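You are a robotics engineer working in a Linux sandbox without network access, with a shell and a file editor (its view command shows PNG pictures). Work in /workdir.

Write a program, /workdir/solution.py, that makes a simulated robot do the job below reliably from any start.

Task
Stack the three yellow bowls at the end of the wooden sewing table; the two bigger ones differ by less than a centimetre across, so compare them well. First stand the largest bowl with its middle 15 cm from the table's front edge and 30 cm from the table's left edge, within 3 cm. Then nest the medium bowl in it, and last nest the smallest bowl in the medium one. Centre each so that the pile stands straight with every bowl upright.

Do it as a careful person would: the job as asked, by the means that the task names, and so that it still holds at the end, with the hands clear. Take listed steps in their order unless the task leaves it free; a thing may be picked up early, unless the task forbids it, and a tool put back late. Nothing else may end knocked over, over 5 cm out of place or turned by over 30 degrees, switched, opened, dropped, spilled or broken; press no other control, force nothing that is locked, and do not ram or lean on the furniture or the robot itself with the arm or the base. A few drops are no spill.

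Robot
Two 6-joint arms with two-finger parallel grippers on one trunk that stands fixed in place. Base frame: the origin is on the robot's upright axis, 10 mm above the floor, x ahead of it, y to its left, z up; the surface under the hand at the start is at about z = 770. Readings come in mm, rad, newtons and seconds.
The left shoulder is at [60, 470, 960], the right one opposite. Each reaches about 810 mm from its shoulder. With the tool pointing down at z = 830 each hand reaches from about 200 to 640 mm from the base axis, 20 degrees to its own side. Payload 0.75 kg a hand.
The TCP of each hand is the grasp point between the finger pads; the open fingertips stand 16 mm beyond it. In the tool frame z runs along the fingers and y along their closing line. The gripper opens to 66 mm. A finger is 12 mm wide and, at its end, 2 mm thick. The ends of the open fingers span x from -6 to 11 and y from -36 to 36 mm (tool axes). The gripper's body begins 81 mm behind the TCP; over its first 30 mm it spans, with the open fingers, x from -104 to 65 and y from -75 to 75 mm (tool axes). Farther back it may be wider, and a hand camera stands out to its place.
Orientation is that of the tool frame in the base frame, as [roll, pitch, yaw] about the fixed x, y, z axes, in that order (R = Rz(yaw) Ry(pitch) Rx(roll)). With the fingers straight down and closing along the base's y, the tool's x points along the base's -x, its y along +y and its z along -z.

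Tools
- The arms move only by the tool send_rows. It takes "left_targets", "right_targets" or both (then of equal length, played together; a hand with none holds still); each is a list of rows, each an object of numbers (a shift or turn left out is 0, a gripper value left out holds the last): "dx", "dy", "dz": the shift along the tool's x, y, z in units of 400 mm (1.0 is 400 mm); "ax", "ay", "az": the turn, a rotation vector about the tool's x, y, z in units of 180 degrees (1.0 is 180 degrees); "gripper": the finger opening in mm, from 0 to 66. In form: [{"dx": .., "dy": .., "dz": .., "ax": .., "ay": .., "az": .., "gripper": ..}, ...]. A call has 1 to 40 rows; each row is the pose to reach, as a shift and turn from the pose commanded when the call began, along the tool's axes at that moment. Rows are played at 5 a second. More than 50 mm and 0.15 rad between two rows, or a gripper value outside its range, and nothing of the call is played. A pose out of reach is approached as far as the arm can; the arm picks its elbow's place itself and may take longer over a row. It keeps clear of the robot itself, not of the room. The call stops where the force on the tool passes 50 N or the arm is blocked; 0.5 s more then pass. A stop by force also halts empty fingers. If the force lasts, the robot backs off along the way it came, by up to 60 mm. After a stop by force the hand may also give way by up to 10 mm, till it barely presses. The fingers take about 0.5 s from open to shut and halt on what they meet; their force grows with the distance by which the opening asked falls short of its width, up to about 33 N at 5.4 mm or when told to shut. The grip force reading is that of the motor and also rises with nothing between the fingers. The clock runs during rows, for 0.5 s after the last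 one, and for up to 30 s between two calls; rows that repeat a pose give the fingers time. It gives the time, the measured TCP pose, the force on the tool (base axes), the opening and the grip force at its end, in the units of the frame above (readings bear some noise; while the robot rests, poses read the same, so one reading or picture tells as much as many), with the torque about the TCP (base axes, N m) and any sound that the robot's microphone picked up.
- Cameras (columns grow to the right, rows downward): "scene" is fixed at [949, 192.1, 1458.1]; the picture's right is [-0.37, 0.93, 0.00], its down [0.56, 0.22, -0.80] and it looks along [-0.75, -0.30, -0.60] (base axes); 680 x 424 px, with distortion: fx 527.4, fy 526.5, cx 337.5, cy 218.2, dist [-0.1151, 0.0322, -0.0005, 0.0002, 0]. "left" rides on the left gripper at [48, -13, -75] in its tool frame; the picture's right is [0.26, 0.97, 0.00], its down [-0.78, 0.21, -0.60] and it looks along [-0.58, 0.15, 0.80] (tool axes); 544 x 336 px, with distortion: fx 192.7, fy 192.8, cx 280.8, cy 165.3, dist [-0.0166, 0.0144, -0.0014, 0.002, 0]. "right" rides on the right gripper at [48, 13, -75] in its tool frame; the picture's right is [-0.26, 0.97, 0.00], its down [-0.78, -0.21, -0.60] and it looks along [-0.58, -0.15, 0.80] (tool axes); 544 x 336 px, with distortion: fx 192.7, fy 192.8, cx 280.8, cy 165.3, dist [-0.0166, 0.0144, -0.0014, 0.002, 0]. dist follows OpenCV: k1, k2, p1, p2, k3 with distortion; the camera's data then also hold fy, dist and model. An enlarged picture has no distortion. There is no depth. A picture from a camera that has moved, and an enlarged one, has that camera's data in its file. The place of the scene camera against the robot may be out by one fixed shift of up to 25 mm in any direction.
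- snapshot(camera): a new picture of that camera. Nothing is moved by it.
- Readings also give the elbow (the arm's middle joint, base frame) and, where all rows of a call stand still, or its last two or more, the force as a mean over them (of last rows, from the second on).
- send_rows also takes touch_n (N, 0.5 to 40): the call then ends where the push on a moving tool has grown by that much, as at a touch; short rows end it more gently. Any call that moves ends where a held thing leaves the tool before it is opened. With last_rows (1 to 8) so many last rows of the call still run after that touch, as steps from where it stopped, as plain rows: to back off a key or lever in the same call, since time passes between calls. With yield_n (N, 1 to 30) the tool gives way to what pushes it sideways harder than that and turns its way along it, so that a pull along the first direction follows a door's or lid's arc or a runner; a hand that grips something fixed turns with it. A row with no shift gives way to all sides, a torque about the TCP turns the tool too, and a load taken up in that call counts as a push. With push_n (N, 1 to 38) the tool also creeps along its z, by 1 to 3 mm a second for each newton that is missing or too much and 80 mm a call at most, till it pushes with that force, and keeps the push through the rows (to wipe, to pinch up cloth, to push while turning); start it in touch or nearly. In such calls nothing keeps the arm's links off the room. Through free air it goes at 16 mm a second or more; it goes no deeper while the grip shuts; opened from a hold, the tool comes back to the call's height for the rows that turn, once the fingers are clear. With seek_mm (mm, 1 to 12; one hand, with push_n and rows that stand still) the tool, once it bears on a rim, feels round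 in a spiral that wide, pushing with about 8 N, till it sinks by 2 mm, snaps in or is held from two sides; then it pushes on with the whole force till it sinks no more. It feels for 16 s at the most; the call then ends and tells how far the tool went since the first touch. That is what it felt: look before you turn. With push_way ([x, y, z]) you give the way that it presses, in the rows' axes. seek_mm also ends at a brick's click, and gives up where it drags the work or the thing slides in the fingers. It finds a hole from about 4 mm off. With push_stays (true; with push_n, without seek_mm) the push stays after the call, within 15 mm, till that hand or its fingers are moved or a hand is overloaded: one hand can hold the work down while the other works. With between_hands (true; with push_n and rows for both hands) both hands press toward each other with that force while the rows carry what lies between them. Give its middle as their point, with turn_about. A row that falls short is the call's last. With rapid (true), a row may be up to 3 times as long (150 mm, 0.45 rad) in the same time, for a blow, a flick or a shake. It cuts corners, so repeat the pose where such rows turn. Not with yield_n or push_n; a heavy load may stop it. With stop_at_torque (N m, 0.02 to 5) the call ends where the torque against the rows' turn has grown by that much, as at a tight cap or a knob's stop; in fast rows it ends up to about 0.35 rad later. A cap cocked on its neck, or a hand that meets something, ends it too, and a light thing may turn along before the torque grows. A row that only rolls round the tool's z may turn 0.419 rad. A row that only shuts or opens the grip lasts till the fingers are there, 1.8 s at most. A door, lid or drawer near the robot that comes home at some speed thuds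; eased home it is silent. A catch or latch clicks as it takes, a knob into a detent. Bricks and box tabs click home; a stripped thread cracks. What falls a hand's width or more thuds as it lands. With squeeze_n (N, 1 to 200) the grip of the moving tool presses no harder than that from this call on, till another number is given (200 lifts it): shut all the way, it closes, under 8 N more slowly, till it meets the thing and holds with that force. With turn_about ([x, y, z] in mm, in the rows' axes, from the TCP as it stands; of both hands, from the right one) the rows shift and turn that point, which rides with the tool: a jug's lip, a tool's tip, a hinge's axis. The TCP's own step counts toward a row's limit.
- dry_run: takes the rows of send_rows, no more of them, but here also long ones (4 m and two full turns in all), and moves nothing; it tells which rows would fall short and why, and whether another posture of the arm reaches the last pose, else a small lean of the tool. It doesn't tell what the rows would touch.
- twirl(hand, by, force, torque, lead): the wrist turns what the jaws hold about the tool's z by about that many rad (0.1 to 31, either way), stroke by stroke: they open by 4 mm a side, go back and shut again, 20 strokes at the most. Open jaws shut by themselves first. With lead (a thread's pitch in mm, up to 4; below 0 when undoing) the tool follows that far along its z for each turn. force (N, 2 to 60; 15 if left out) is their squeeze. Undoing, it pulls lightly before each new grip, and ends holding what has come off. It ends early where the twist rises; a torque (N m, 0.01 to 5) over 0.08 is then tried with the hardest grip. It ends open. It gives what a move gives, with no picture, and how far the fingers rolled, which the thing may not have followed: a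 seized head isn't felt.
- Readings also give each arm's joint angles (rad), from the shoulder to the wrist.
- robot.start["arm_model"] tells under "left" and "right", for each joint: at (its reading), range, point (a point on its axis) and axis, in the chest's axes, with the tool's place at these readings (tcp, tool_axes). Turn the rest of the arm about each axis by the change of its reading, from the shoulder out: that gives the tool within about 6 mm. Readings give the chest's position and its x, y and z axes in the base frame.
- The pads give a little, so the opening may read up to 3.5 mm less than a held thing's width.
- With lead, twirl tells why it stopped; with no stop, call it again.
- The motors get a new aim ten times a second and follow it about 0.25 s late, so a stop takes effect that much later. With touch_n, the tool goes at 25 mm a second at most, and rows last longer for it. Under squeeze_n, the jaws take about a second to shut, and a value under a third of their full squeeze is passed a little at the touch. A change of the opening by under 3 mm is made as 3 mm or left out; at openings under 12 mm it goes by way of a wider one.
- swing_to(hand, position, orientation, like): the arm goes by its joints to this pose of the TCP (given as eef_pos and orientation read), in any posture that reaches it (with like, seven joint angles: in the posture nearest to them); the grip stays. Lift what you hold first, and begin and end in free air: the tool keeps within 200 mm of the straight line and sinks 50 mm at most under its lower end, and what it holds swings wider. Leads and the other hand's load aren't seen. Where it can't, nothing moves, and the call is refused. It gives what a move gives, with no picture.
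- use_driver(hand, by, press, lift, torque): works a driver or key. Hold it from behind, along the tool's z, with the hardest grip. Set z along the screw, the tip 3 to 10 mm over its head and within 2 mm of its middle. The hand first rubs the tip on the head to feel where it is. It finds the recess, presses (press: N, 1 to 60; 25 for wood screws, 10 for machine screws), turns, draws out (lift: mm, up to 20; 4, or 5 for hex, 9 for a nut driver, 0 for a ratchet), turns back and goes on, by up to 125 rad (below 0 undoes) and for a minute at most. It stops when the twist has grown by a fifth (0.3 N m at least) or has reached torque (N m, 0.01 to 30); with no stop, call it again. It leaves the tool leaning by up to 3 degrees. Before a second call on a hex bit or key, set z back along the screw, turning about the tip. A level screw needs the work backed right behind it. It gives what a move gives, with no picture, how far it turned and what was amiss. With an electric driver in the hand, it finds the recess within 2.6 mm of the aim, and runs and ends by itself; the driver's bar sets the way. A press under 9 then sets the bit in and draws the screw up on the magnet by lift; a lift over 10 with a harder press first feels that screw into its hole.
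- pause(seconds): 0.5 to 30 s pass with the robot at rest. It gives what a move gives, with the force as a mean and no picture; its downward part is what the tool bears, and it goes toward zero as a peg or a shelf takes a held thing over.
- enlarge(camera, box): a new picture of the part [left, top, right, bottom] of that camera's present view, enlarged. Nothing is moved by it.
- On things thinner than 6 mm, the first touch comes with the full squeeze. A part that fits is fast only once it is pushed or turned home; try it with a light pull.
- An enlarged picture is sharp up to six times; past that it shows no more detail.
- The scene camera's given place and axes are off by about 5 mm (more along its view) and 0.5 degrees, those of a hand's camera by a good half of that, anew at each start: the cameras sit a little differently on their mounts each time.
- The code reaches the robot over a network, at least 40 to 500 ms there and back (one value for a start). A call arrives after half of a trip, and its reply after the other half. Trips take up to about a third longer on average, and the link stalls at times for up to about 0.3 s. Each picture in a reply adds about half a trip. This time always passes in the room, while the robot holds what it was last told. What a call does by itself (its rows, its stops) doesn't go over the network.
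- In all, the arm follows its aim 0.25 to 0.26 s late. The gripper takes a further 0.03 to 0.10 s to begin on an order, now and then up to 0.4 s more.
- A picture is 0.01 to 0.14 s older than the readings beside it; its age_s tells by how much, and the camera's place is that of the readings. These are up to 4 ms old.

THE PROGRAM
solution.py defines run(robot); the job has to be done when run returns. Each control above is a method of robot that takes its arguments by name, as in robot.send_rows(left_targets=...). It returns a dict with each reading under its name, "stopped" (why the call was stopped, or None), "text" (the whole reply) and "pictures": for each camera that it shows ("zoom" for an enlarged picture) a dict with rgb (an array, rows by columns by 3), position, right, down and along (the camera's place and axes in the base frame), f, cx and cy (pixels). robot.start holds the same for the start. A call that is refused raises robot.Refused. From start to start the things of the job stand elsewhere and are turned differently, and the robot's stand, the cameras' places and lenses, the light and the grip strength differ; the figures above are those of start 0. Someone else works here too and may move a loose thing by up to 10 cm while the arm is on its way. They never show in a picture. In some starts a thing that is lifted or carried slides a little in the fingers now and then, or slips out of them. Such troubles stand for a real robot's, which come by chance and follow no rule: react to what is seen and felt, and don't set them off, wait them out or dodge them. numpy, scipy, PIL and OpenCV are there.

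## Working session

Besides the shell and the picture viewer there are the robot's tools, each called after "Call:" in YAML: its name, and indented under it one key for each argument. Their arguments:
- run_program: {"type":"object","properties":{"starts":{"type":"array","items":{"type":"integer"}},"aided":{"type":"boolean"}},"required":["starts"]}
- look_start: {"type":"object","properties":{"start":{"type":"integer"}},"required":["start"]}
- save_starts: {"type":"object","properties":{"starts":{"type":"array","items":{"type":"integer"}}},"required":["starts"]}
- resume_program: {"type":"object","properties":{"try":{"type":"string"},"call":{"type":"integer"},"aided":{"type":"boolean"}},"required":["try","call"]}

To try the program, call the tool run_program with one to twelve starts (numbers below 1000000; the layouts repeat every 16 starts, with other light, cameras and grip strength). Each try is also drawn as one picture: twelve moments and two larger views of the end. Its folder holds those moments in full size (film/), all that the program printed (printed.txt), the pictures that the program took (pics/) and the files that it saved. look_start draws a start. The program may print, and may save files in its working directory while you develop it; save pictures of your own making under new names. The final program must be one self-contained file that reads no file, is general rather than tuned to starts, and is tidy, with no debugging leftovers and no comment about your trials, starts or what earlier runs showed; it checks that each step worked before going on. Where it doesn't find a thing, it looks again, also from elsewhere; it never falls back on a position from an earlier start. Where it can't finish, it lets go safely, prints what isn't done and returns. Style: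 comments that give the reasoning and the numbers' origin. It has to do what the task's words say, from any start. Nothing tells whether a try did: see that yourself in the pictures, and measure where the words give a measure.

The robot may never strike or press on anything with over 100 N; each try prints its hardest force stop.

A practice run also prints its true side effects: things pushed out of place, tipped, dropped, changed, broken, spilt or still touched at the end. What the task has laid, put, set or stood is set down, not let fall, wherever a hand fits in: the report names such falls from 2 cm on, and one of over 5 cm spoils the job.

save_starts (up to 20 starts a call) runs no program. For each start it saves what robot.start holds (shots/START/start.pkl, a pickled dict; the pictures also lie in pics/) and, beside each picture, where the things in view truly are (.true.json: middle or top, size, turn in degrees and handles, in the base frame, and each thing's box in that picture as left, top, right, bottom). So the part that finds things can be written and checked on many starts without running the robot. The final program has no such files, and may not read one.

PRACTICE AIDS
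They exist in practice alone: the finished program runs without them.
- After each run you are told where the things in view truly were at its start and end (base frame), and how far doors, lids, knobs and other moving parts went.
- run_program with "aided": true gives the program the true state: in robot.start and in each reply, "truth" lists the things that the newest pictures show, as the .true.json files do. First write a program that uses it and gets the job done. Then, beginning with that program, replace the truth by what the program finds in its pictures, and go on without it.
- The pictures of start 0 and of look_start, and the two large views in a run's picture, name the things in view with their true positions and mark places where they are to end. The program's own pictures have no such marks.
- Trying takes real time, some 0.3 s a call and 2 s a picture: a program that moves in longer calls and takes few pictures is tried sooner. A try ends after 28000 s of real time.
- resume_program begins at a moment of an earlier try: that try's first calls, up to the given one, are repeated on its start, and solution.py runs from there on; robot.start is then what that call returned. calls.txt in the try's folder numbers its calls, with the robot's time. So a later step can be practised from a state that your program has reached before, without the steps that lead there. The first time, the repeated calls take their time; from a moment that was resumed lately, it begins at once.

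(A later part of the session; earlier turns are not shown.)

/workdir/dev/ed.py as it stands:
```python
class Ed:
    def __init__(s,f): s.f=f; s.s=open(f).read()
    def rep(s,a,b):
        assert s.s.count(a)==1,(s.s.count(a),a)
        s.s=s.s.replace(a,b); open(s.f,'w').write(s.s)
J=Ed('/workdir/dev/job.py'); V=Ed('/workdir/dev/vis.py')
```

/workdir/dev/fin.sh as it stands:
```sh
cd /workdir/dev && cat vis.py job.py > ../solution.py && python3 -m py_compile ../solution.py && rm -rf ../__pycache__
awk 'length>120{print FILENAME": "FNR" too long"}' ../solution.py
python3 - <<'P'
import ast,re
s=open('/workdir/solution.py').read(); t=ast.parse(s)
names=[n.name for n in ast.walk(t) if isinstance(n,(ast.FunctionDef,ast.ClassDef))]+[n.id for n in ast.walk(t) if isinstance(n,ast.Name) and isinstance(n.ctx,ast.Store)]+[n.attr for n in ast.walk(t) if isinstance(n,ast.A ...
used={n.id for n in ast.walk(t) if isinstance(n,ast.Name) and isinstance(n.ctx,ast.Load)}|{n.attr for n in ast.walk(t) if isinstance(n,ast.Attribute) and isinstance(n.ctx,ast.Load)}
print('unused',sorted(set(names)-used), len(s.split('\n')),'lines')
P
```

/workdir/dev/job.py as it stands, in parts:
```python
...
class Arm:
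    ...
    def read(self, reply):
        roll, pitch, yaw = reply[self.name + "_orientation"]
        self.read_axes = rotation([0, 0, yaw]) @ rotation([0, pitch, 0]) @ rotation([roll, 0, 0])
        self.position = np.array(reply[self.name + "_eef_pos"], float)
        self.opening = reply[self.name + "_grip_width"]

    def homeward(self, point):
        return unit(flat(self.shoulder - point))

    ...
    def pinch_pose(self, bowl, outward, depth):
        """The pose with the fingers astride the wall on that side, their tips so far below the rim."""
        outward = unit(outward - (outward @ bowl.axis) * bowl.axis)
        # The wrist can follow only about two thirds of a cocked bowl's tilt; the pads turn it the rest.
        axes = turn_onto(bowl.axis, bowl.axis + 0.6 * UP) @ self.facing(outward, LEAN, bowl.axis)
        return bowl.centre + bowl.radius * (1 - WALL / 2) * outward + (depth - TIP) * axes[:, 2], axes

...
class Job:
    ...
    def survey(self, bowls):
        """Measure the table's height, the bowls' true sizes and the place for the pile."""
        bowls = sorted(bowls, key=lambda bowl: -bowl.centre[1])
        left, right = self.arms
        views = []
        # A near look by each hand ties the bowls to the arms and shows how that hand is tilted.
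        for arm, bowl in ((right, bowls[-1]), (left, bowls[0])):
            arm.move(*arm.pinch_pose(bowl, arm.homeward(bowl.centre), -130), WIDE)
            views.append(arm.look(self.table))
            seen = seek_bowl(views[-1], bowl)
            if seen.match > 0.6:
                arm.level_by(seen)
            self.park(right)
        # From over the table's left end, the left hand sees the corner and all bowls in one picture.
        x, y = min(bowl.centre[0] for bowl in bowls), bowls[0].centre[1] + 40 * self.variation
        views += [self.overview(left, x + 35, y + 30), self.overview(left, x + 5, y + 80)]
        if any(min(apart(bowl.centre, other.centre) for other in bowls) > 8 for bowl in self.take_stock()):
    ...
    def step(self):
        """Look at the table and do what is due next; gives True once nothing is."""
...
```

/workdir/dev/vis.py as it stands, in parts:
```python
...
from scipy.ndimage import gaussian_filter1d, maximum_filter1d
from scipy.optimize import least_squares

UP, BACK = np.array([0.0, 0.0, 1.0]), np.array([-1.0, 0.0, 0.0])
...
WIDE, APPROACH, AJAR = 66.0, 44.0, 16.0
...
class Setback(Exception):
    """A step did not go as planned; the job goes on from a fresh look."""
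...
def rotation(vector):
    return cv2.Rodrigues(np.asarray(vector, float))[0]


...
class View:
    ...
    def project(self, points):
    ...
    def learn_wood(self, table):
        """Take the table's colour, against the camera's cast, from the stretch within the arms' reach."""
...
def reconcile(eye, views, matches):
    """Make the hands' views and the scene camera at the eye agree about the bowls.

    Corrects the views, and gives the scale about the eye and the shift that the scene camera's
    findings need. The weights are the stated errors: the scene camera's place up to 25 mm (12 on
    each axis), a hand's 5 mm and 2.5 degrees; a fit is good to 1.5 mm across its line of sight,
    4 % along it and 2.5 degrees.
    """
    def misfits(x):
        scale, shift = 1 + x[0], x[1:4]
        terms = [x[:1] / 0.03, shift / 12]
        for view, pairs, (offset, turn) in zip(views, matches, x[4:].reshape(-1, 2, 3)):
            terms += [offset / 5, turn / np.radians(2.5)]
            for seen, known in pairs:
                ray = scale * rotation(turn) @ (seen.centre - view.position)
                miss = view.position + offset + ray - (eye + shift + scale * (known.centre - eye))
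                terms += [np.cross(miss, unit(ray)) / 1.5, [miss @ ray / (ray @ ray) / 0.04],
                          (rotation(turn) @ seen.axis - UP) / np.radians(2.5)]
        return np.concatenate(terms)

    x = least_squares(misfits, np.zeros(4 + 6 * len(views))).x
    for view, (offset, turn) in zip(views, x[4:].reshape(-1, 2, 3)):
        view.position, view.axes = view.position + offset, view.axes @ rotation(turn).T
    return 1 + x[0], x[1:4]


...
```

View /workdir/dev/m712.png

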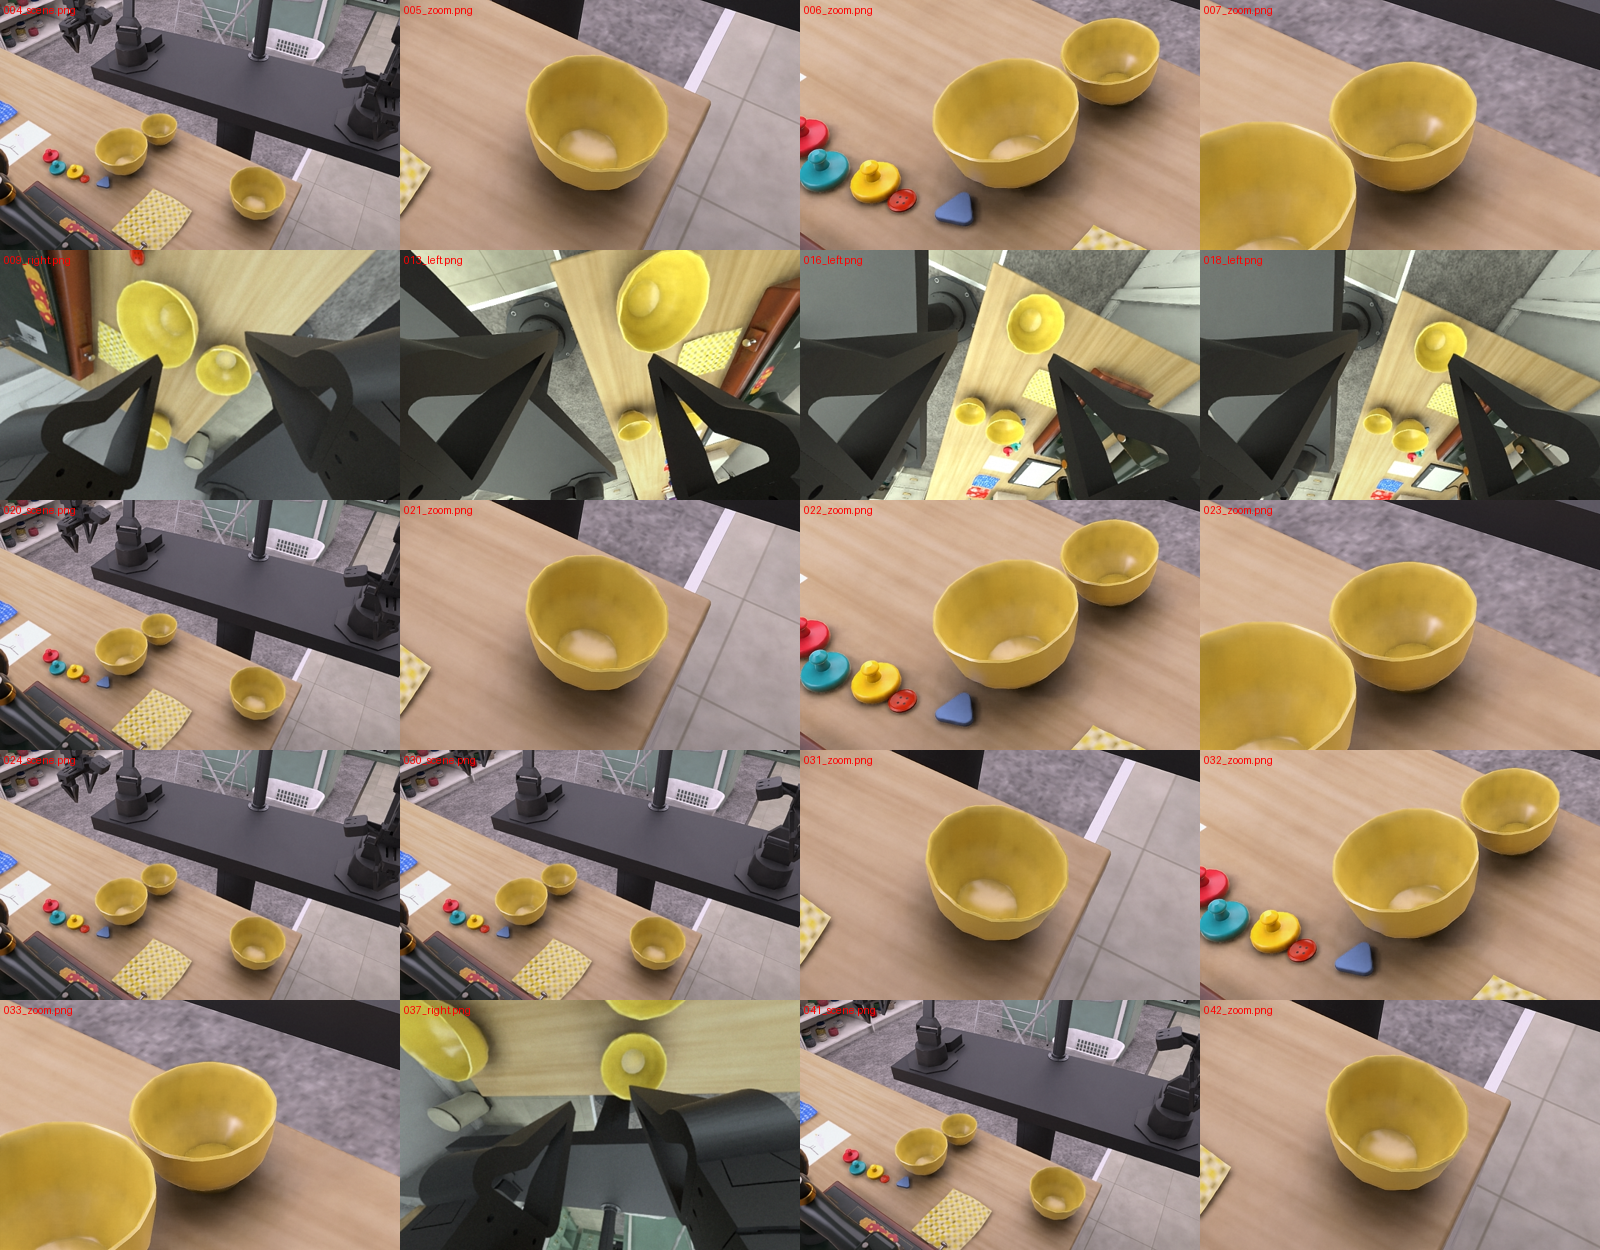

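```bash
cd /workdir/dev; cat > sv.py <<'E'
# replay the survey on the pictures of a final-build try
import glob,json,sys,pickle,numpy as np
from PIL import Image
np.set_printoptions(precision=1,suppress=True,linewidth=160)
G={0:(400,-34),1:(408,44),2:(373,-71),3:(431,59),4:(429,-5),5:(404,37),6:(413,-13),7:(382,-42),8:(452,15),9:(402,-27),10:(429,-14),11:(407,-49),12:(365,-30),13:(426,-30),14:(394,6),15:(379,-50)}
Z={0:770,1:788,2:781,3:774,4:790,5:788,6:784,7:773,8:775,9:788,10:780,11:773,12:786,13:784,14:787,15:773}
def load(files=('vis.py','job.py')):
    S={}; exec(''.join(open('/workdir/dev/'+f).read() for f in files),S); return S
ST=pickle.load(open('/workdir/shots/39/start.pkl','rb'))
def pic(f):
    c=json.load(open(f[:-4]+'.json'))
    if 'position' not in c or 'dist' not in c and 'zoom' not in f:
        c={**json.load(open(f.rsplit('/',1)[0]+'/000_'+f.split('_')[-1][:-4]+'.json')),**c}
    c['rgb']=np.array(Image.open(f).convert('RGB')); return c
def tool(S,name,c):
    a=S['Arm'](type('R',(),{'start':ST}),name); p=ST['pictures'][name]
    A0=np.array([p[k] for k in('right','down','along')])@a.read_axes; o=a.read_axes.T@(np.array(p['position'])-a.position)
    R=np.linalg.inv(np.array([c[k] for k in('right','down','along')]))@A0
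    u,_,v=np.linalg.svd(R); R=u@v
    return np.array(c['position'])-R@o,R
def make(S,d):
    F=sorted(glob.glob(d+'/pics/*.png'))[3:]
    Q={k:[f for f in F if f.endswith(k+'.png')] for k in('scene','zoom','left','right')}
    class R:
        start={**ST,'pictures':{'scene':pic(d+'/pics/000_scene.png')}}
        last=''
        def snapshot(s,camera):
            s.last=Q[camera].pop(0); return {'pictures':{camera:pic(s.last)}}
        def enlarge(s,camera,box):
            # the saved zoom that is aimed nearest to this box
            sc=S['View'](pic(s.last)); mid=np.reshape(box,(2,2)).mean(0)
            n=int(s.last.split('/')[-1][:3]); best=None
            for f in Q['zoom']:
                k=int(f.split('/')[-1][:3])
                if n<k<=n+7:
                    c=json.load(open(f[:-4]+'.json')); w,h=Image.open(f).size
                    ray=np.array(c['along'])+(w/2-c['cx'])/c['f']*np.array(c['right'])+(h/2-c['cy'])/c['f']*np.array(c['down'])
                    e=np.linalg.norm(sc.project(np.array(c['position'])+800*ray)-mid)
                    if best is None or e<best[0]: best=e,f
            return {'pictures':{'zoom':pic(best[1])}}
    job=S['Job'](R())
    job.park=lambda *a:None
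    for arm in job.arms:
        def move(*a,arm=arm,**k):
            arm.position,arm.read_axes=tool(S,arm.name,pic(Q[arm.name][0])); arm.opening=66
        arm.move=move; arm.reaches=lambda *a:True
    return job
if __name__=='__main__':
    S=load(); d=glob.glob('/workdir/runs/%s_start%s'%tuple(sys.argv[1].split(':')))[0]
    sb=S['seek_bowl']
    def seek(v,g):
        b=sb(v,g); print('  seek',g.centre,round(g.radius,1),'->',b.centre,'m%.2f s%.2f sc%.2f'%(b.match,b.seen,b.score),'dist ratio %.2f'%(np.linalg.norm(b.centre-v.position)/np.linalg.norm(g.centre-v.position)),'tilt',np.degrees(b.axis[:2])); return b
    S['seek_bowl']=seek
    rc=S['reconcile']
    def rec(e,v,m):
        r=rc(e,v,m); print('reconcile',[len(x) for x in m],r); return r
    S['reconcile']=rec
    fc=S['find_corner']
    def f(*a):
        r=fc(*a); print('corner goal',r[0]+150*r[1][0]-300*r[1][1],round(r[2])); return r
    S['find_corner']=f
    job=make(S,d); job.step(); print(job.goal,job.table,job.radii,job.scene_shift,job.eye,[np.degrees(a.skew) for a in job.arms])
E
python3 sv.py 062:712
```

```text
  seek [ 494.3 -201.7  871.2] 77.3 -> [ 511.1 -174.   858.7] m0.93 s0.88 sc0.58 dist ratio 1.12 tilt [ 2.9 -1.4]
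  seek [454.  206.5 866.9] 73.6 -> [476.1 213.5 862.8] m0.99 s0.87 sc0.60 dist ratio 1.03 tilt [1.5 2.4]
  seek [454.  206.5 866.9] 73.6 -> [508.9 210.6 896.5] m0.91 s0.33 sc0.57 dist ratio 1.00 tilt [ 2.  -2.2]
  seek [ 345.2 -166.6  849.3] 58.7 -> [ 366.8 -126.3  848.6] m0.93 s1.00 sc0.57 dist ratio 1.07 tilt [ 1.8 -2.5]
  seek [ 494.3 -201.7  871.2] 77.3 -> [ 511.1 -174.   858.7] m0.93 s0.88 sc0.58 dist ratio 1.12 tilt [ 2.9 -1.4]
  seek [454.  206.5 866.9] 73.6 -> [476.1 213.5 862.8] m0.99 s0.87 sc0.60 dist ratio 1.03 tilt [1.5 2.4]
  seek [ 345.2 -166.6  849.3] 58.7 -> [ 358.2 -167.8  852.6] m0.85 s0.87 sc0.55 dist ratio 1.00 tilt [-0.8  0.1]
  seek [ 494.3 -201.7  871.2] 77.3 -> [ 376.3 -170.2  860.9] m0.61 s0.66 sc0.38 dist ratio 0.93 tilt [-9.1 -2.1]
  seek [454.  206.5 866.9] 73.6 -> [479.  212.2 854.3] m1.00 s1.00 sc0.60 dist ratio 1.05 tilt [1.4 1. ]
  seek [ 345.2 -166.6  849.3] 58.7 -> [ 352.  -161.3  839.9] m0.97 s1.00 sc0.59 dist ratio 1.00 tilt [ 0.  -0.9]
  seek [ 494.3 -201.7  871.2] 77.3 -> [ 498.4 -198.2  870.2] m0.86 s1.00 sc0.53 dist ratio 1.00 tilt [-1.5 -0.9]
  seek [454.  206.5 866.9] 73.6 -> [478.8 209.6 855.9] m0.89 s0.79 sc0.57 dist ratio 1.04 tilt [0.6 1. ]
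  seek [ 345.2 -166.6  849.3] 58.7 -> [ 351.6 -165.2  840.1] m0.95 s1.00 sc0.57 dist ratio 1.01 tilt [-0.9 -1. ]
  seek [ 494.3 -201.7  871.2] 77.3 -> [ 498.8 -200.6  871.1] m0.82 s1.00 sc0.53 dist ratio 1.00 tilt [-0.8 -0.2]
reconcile [2, 3, 3, 3] (np.float64(0.7654476916612738), array([-99.3,  -3.3, -78.5]))
corner goal [484.3  -6.2 876.4] 321
corner goal [483.3  -4.1 876.4] 334
corner goal [483.6  -8.  876.4] 117
[483.8  -5.6 876.4] 876.3982680561304 [59.156845183930706, 56.36263640720303, 44.93675465563896] [-99.3  -3.3 -78.5] [ 955.1  289.7 1525.6] [array([-1.7, -0.1,  0. ]), array([1.6, 1.1, 0. ])]
```

```bash
cd /workdir/dev; nproc; cat > sv2.py <<'E'
import os; os.environ['OMP_NUM_THREADS']=os.environ['OPENBLAS_NUM_THREADS']='1'
from sv import *
from multiprocessing import Pool
def one(d):
    S=load(); S['cv2'].setNumThreads(1); out={'d':d.split('/')[-1]}; ls=S['least_squares']; rc=S['reconcile']
    def l(*a,**k):
        r=ls(*a,**k); out['chi']=2*r.cost; out['mx']=np.abs(r.fun).max(); out['n']=len(r.fun); out['rms']=np.sqrt(np.mean(r.fun**2)); return r
    S['least_squares']=l
    def rec(e,v,m):
        out['data']=(e.copy(),[x.position.copy() for x in v],[[(s.centre,s.axis,s.match,s.seen,s.score,k.centre,k.radius) for s,k in p] for p in m])
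        out['pairs']=[len(x) for x in m]; out['far']=max(np.linalg.norm(s.centre-k.centre) for p in m for s,k in p)
        r=rc(e,v,m); out['scale'],out['shift']=r; return r
    S['reconcile']=rec
    try:
        job=make(S,d); job.step(); n=int(d.split('start')[-1])%16
        out['err']=np.linalg.norm(job.goal[:2]-G[n]); out['dz']=job.table-Z[n]
    except Exception as e: out['exc']=repr(e)[:80]
    return out
if __name__=='__main__':
    D=[d for r in sys.argv[2:] for d in sorted(glob.glob(f'/workdir/runs/{r}_start*'))]
    R=Pool(os.cpu_count()).map(one,D,1); pickle.dump(R,open(sys.argv[1],'wb'))
    ok=[r for r in R if 'err' in r]
    print(len(ok),'of',len(R),[(r['d'],r['exc']) for r in R if 'exc' in r])
    for k,f in dict(scale=lambda r:100*r['scale'],shift=lambda r:np.linalg.norm(r['shift']),rms=lambda r:10*r['rms'],**{k:(lambda r,k=k:r[k]) for k in('chi','mx','far','err','dz')},pairs=lambda r:sum(r['pairs'])).items():
        v=np.sort([f(r) for r in ok]); print(k,v[:3],np.median(v).round(1),v[-6:])
    for r in sorted(ok,key=lambda r:-r['chi'])[:5]: print(r['d'],r['pairs'],'chi %.0f far %.0f err %.0f dz %.0f'%(r['chi'],r['far'],r['err'],r['dz']))
E
time python3 sv2.py /tmp/sv_a.pkl 033 044 045 052 059 060 062
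```

```text
2
74 of 74 []
scale [76.5 95.2 96. ] 98.9 [100.9 100.9 101.2 101.2 102.  103.2]
shift [3.8 4.4 4.8] 13.0 [ 24.7  25.1  26.2  26.9  28.4 126.6]
rms [2.6 2.7 3. ] 4.2 [ 5.4  5.5  5.7  5.9  6.9 50.4]
chi [6.1 6.8 7.6] 16.8 [  28.5   29.    31.4   36.9   49.3 2667.4]
mx [0.8 0.9 0.9] 1.5 [ 2.2  2.2  2.3  2.3  2.4 29.2]
far [18.1 19.  21.9] 41.3 [ 66.8  67.7  69.   69.4  88.4 122.5]
err [1.  1.8 1.8] 4.6 [ 9.4  9.9 10.8 10.8 14.5 37.8]
dz [-8.3 -8.  -7.8] -1.7 [  6.    6.3   6.4   7.3   7.3 101.4]
pairs [7 8 8] 10.0 [11 11 11 11 11 11]
062_start712 [2, 3, 3, 3] chi 2667 far 123 err 38 dz 101
059_start622 [3, 2, 3, 3] chi 49 far 66 err 6 dz -3
059_start612 [3, 2, 3, 3] chi 37 far 51 err 2 dz -5
060_start628 [2, 2, 3, 3] chi 31 far 54 err 5 dz 4
033_start164 [3, 2, 3, 3] chi 29 far 55 err 2 dz -3
real	2m38.411s
user	4m20.454s
sys	0m24.845s
```

```bash
cd /workdir/dev; python3 - <<'E'
from ed import *
V.rep("""    def misfits(x):
        scale, shift = 1 + x[0], x[1:4]""","""    def misfits(x, left_out):
        scale, shift = 1 + x[0], x[1:4]""")
V.rep("""            for seen, known in pairs:
                ray =""","""            for seen, known in (pair for pair in pairs if pair is not left_out):
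                ray =""")
V.rep("""    x = least_squares(misfits, np.zeros(4 + 6 * len(views))).x
    for view, (offset, turn) in zip(views, x[4:].reshape(-1, 2, 3)):
        view.position, view.axes = view.position + offset, view.axes @ rotation(turn).T
    return 1 + x[0], x[1:4]
""","""    def solve(left_out=None):
        return least_squares(misfits, np.zeros(4 + 6 * len(views)), args=(left_out,))

    def sound(fit):
        \"\"\"Chance does not make a misfit of five standard deviations; a false pair does.\"\"\"
        return np.abs(fit.fun).max() < 5

    fit = solve()
    if not sound(fit):
        # Where a finger hides a bowl, its neighbour may pass for it. Leave out each pair in turn.
        fit = min((solve(pair) for pairs in matches for pair in pairs), key=lambda fit: fit.cost)
    if not sound(fit) or sum(map(len, matches)) < len(views):
        raise Setback("the cameras don't agree about the bowls")
    for view, (offset, turn) in zip(views, fit.x[4:].reshape(-1, 2, 3)):
        view.position, view.axes = view.position + offset, view.axes @ rotation(turn).T
    return 1 + fit.x[0], fit.x[1:4]
""")
J.rep("""            arm.move(*arm.pinch_pose(bowl, arm.homeward(bowl.centre), -130), WIDE)
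""","""            outward = rotation(0.3 * self.variation * UP) @ arm.homeward(bowl.centre)
            arm.move(*arm.pinch_pose(bowl, outward, -130), WIDE)
""")
E
python3 sv.py 062:712 | tail -5
cat > sv3.py <<'E'
# put false pairs into every sound survey: the result has to be near the clean one, or be refused
import os; os.environ['OMP_NUM_THREADS']=os.environ['OPENBLAS_NUM_THREADS']='1'
from sv import *
import time
S=load(); B=S['Bowl']; rng=np.random.default_rng(1)
def go(e,P,M):
    V=[type('V',(),dict(position=p.copy(),axes=np.eye(3)))() for p in P]
    return S['reconcile'](e,V,[[(B(s,r,a),B(k,r)) for s,a,_,_,_,k,r in m] for m in M])
for nf in (1,2):
    res=[];ref=0;T=0
    for r in pickle.load(open('/tmp/sv_a.pkl','rb'))[::nf+1]:
        if r['chi']>100: continue
        e,P,M=r['data']; M=[list(m) for m in M]; K={tuple(p[5]) for m in M for p in m}
        for i in rng.choice(4,nf,replace=False):
            j=rng.integers(len(M[i])); p=M[i][j]
            o=sorted(K,key=lambda k:np.linalg.norm(k-p[5]))[1]
            ray=p[0]+o-p[5]-P[i]; ray*=np.linalg.norm(p[0]-P[i])/np.linalg.norm(ray)
            M[i][j]=(P[i]+ray,)+p[1:]
        t=time.time()
        try:
            s,sh=go(e,P,M); c=np.array([400,0,850.]); res.append(np.linalg.norm(sh+s*(c-e)-r['shift']-r['scale']*(c-e)))
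        except S['Setback']: ref+=1
        T=max(T,time.time()-t)
    print(nf,'false: refused',ref,'accepted',len(res),'largest changes (mm)',np.sort(res)[-4:],'time %.1f'%T)
E
python3 sv3.py
```

```text
reconcile [2, 3, 3, 3] (np.float64(0.9771528542201107), array([  6.1,  15.4, -14.9]))
corner goal [450.2  14.9 782.2] 346
corner goal [450.2  14.8 782.2] 363
corner goal [452.6  16.3 782.2] 206
[450.8  15.1 782.2] 782.1510255861411 [75.51826303464132, 71.95124060945047, 57.36522371090716] [  6.1  15.4 -14.9] [ 955.1  289.7 1525.6] [array([-1.7, -0.1,  0. ]), array([1.6, 1.1, 0. ])]
1 false: refused 0 accepted 36 largest changes (mm) [2.6 3.8 5.2 7.1] time 5.1
2 false: refused 25 accepted 0 largest changes (mm) [] time 4.7
```

```bash
cd /workdir/dev; python3 - <<'E'
from sv import *
S=load()
for s in (705,707,708,709,710,713):
    print(s); last=None
    for f in sorted(glob.glob(f'/workdir/runs/062_start{s}/pics/*scene.png'))[1:]:
        v=S['View'](pic(f)); v.learn_wood(Z[s%16]); b=sorted((b for b in S['find_bowls'](v,Z[s%16]) if b.match>.7),key=lambda b:-b.radius)
        cur=np.array([[*x.centre[:2],x.radius] for x in b]).round().astype(int)
        if last is None or cur.shape!=last.shape or np.abs(cur-last).max()>5: print('  ',f[-13:-10],cur.tolist())
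        last=cur
E
```

```text
705
   004 [[496, -136, 74], [372, 253, 70], [328, -160, 57]]
   056 [[398, 51, 74], [372, 253, 70], [328, -160, 57]]
   069 [[397, 51, 74], [306, 244, 71], [328, -160, 57]]
   092 [[397, 51, 74], [465, 212, 71], [328, -160, 57]]
   140 [[397, 51, 74], [477, 206, 70], [328, -160, 57]]
   170 [[398, 50, 74], [328, -160, 57]]
   201 [[394, 48, 74]]
707
   004 [[542, -116, 73], [400, 268, 69], [377, -189, 56]]
   053 [[443, 79, 74], [400, 268, 69], [377, -189, 56]]
   066 [[442, 79, 74], [370, 275, 69], [377, -189, 56]]
   122 [[448, 77, 74], [377, -189, 56]]
   155 [[447, 76, 74]]
708
   004 [[485, -199, 71], [427, 203, 68], [330, -178, 53]]
   056 [[421, -5, 71], [427, 203, 68], [330, -179, 53]]
   069 [[420, -6, 71], [382, 147, 67], [330, -179, 53]]
   105 [[421, -4, 72], [330, -179, 53]]
   136 [[423, -1, 72]]
709
   004 [[494, -162, 77], [376, 223, 73], [327, -217, 58]]
   053 [[403, 25, 77], [376, 223, 73], [327, -217, 58]]
   066 [[403, 25, 77], [406, 212, 73], [327, -217, 58]]
   098 [[403, 25, 78], [327, -217, 58]]
   134 [[403, 25, 78]]
710
   004 [[470, -216, 74], [439, 191, 71], [320, -183, 56]]
   038 [[438, -290, 74], [439, 191, 71], [321, -183, 56]]
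   078 [[405, -18, 74], [439, 190, 71], [319, -185, 55]]
   112 [[407, -19, 75], [319, -185, 55]]
   143 [[406, -19, 76]]
713
   004 [[464, -225, 75], [419, 181, 72], [307, -179, 57]]
   054 [[393, -18, 75], [419, 181, 72], [306, -180, 56]]
   074 [[392, -18, 75], [514, 108, 71], [306, -180, 56]]
   107 [[398, -20, 76], [306, -180, 56]]
   140 [[398, -19, 76]]
```

```bash
cd /workdir; sh dev/fin.sh; cp solution.py dev/old/final_v6.py; cp dev/job.py dev/old/job_v6.py; cp dev/vis.py dev/old/vis_v6.py; sed -n '/^def reconcile/,/^def find_corner/p' solution.py | tail -32
```

```text
unused ['_', '__init__', 'run'] 1163 lines
    """
    def misfits(x, left_out):
        scale, shift = 1 + x[0], x[1:4]
        terms = [x[:1] / 0.03, shift / 12]
        for view, pairs, (offset, turn) in zip(views, matches, x[4:].reshape(-1, 2, 3)):
            terms += [offset / 5, turn / np.radians(2.5)]
            for seen, known in (pair for pair in pairs if pair is not left_out):
                ray = scale * rotation(turn) @ (seen.centre - view.position)
                miss = view.position + offset + ray - (eye + shift + scale * (known.centre - eye))
                terms += [np.cross(miss, unit(ray)) / 1.5, [miss @ ray / (ray @ ray) / 0.04],
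                          (rotation(turn) @ seen.axis - UP) / np.radians(2.5)]
        return np.concatenate(terms)

    def solve(left_out=None):
        return least_squares(misfits, np.zeros(4 + 6 * len(views)), args=(left_out,))

    def sound(fit):
        """Chance does not make a misfit of five standard deviations; a false pair does."""
        return np.abs(fit.fun).max() < 5

    fit = solve()
    if not sound(fit):
        # Where a finger hides a bowl, its neighbour may pass for it. Leave out each pair in turn.
        fit = min((solve(pair) for pairs in matches for pair in pairs), key=lambda fit: fit.cost)
    if not sound(fit) or sum(map(len, matches)) < len(views):
        raise Setback("the cameras don't agree about the bowls")
    for view, (offset, turn) in zip(views, fit.x[4:].reshape(-1, 2, 3)):
        view.position, view.axes = view.position + offset, view.axes @ rotation(turn).T
    return 1 + fit.x[0], fit.x[1:4]


def find_corner(view, table, bowls):
```

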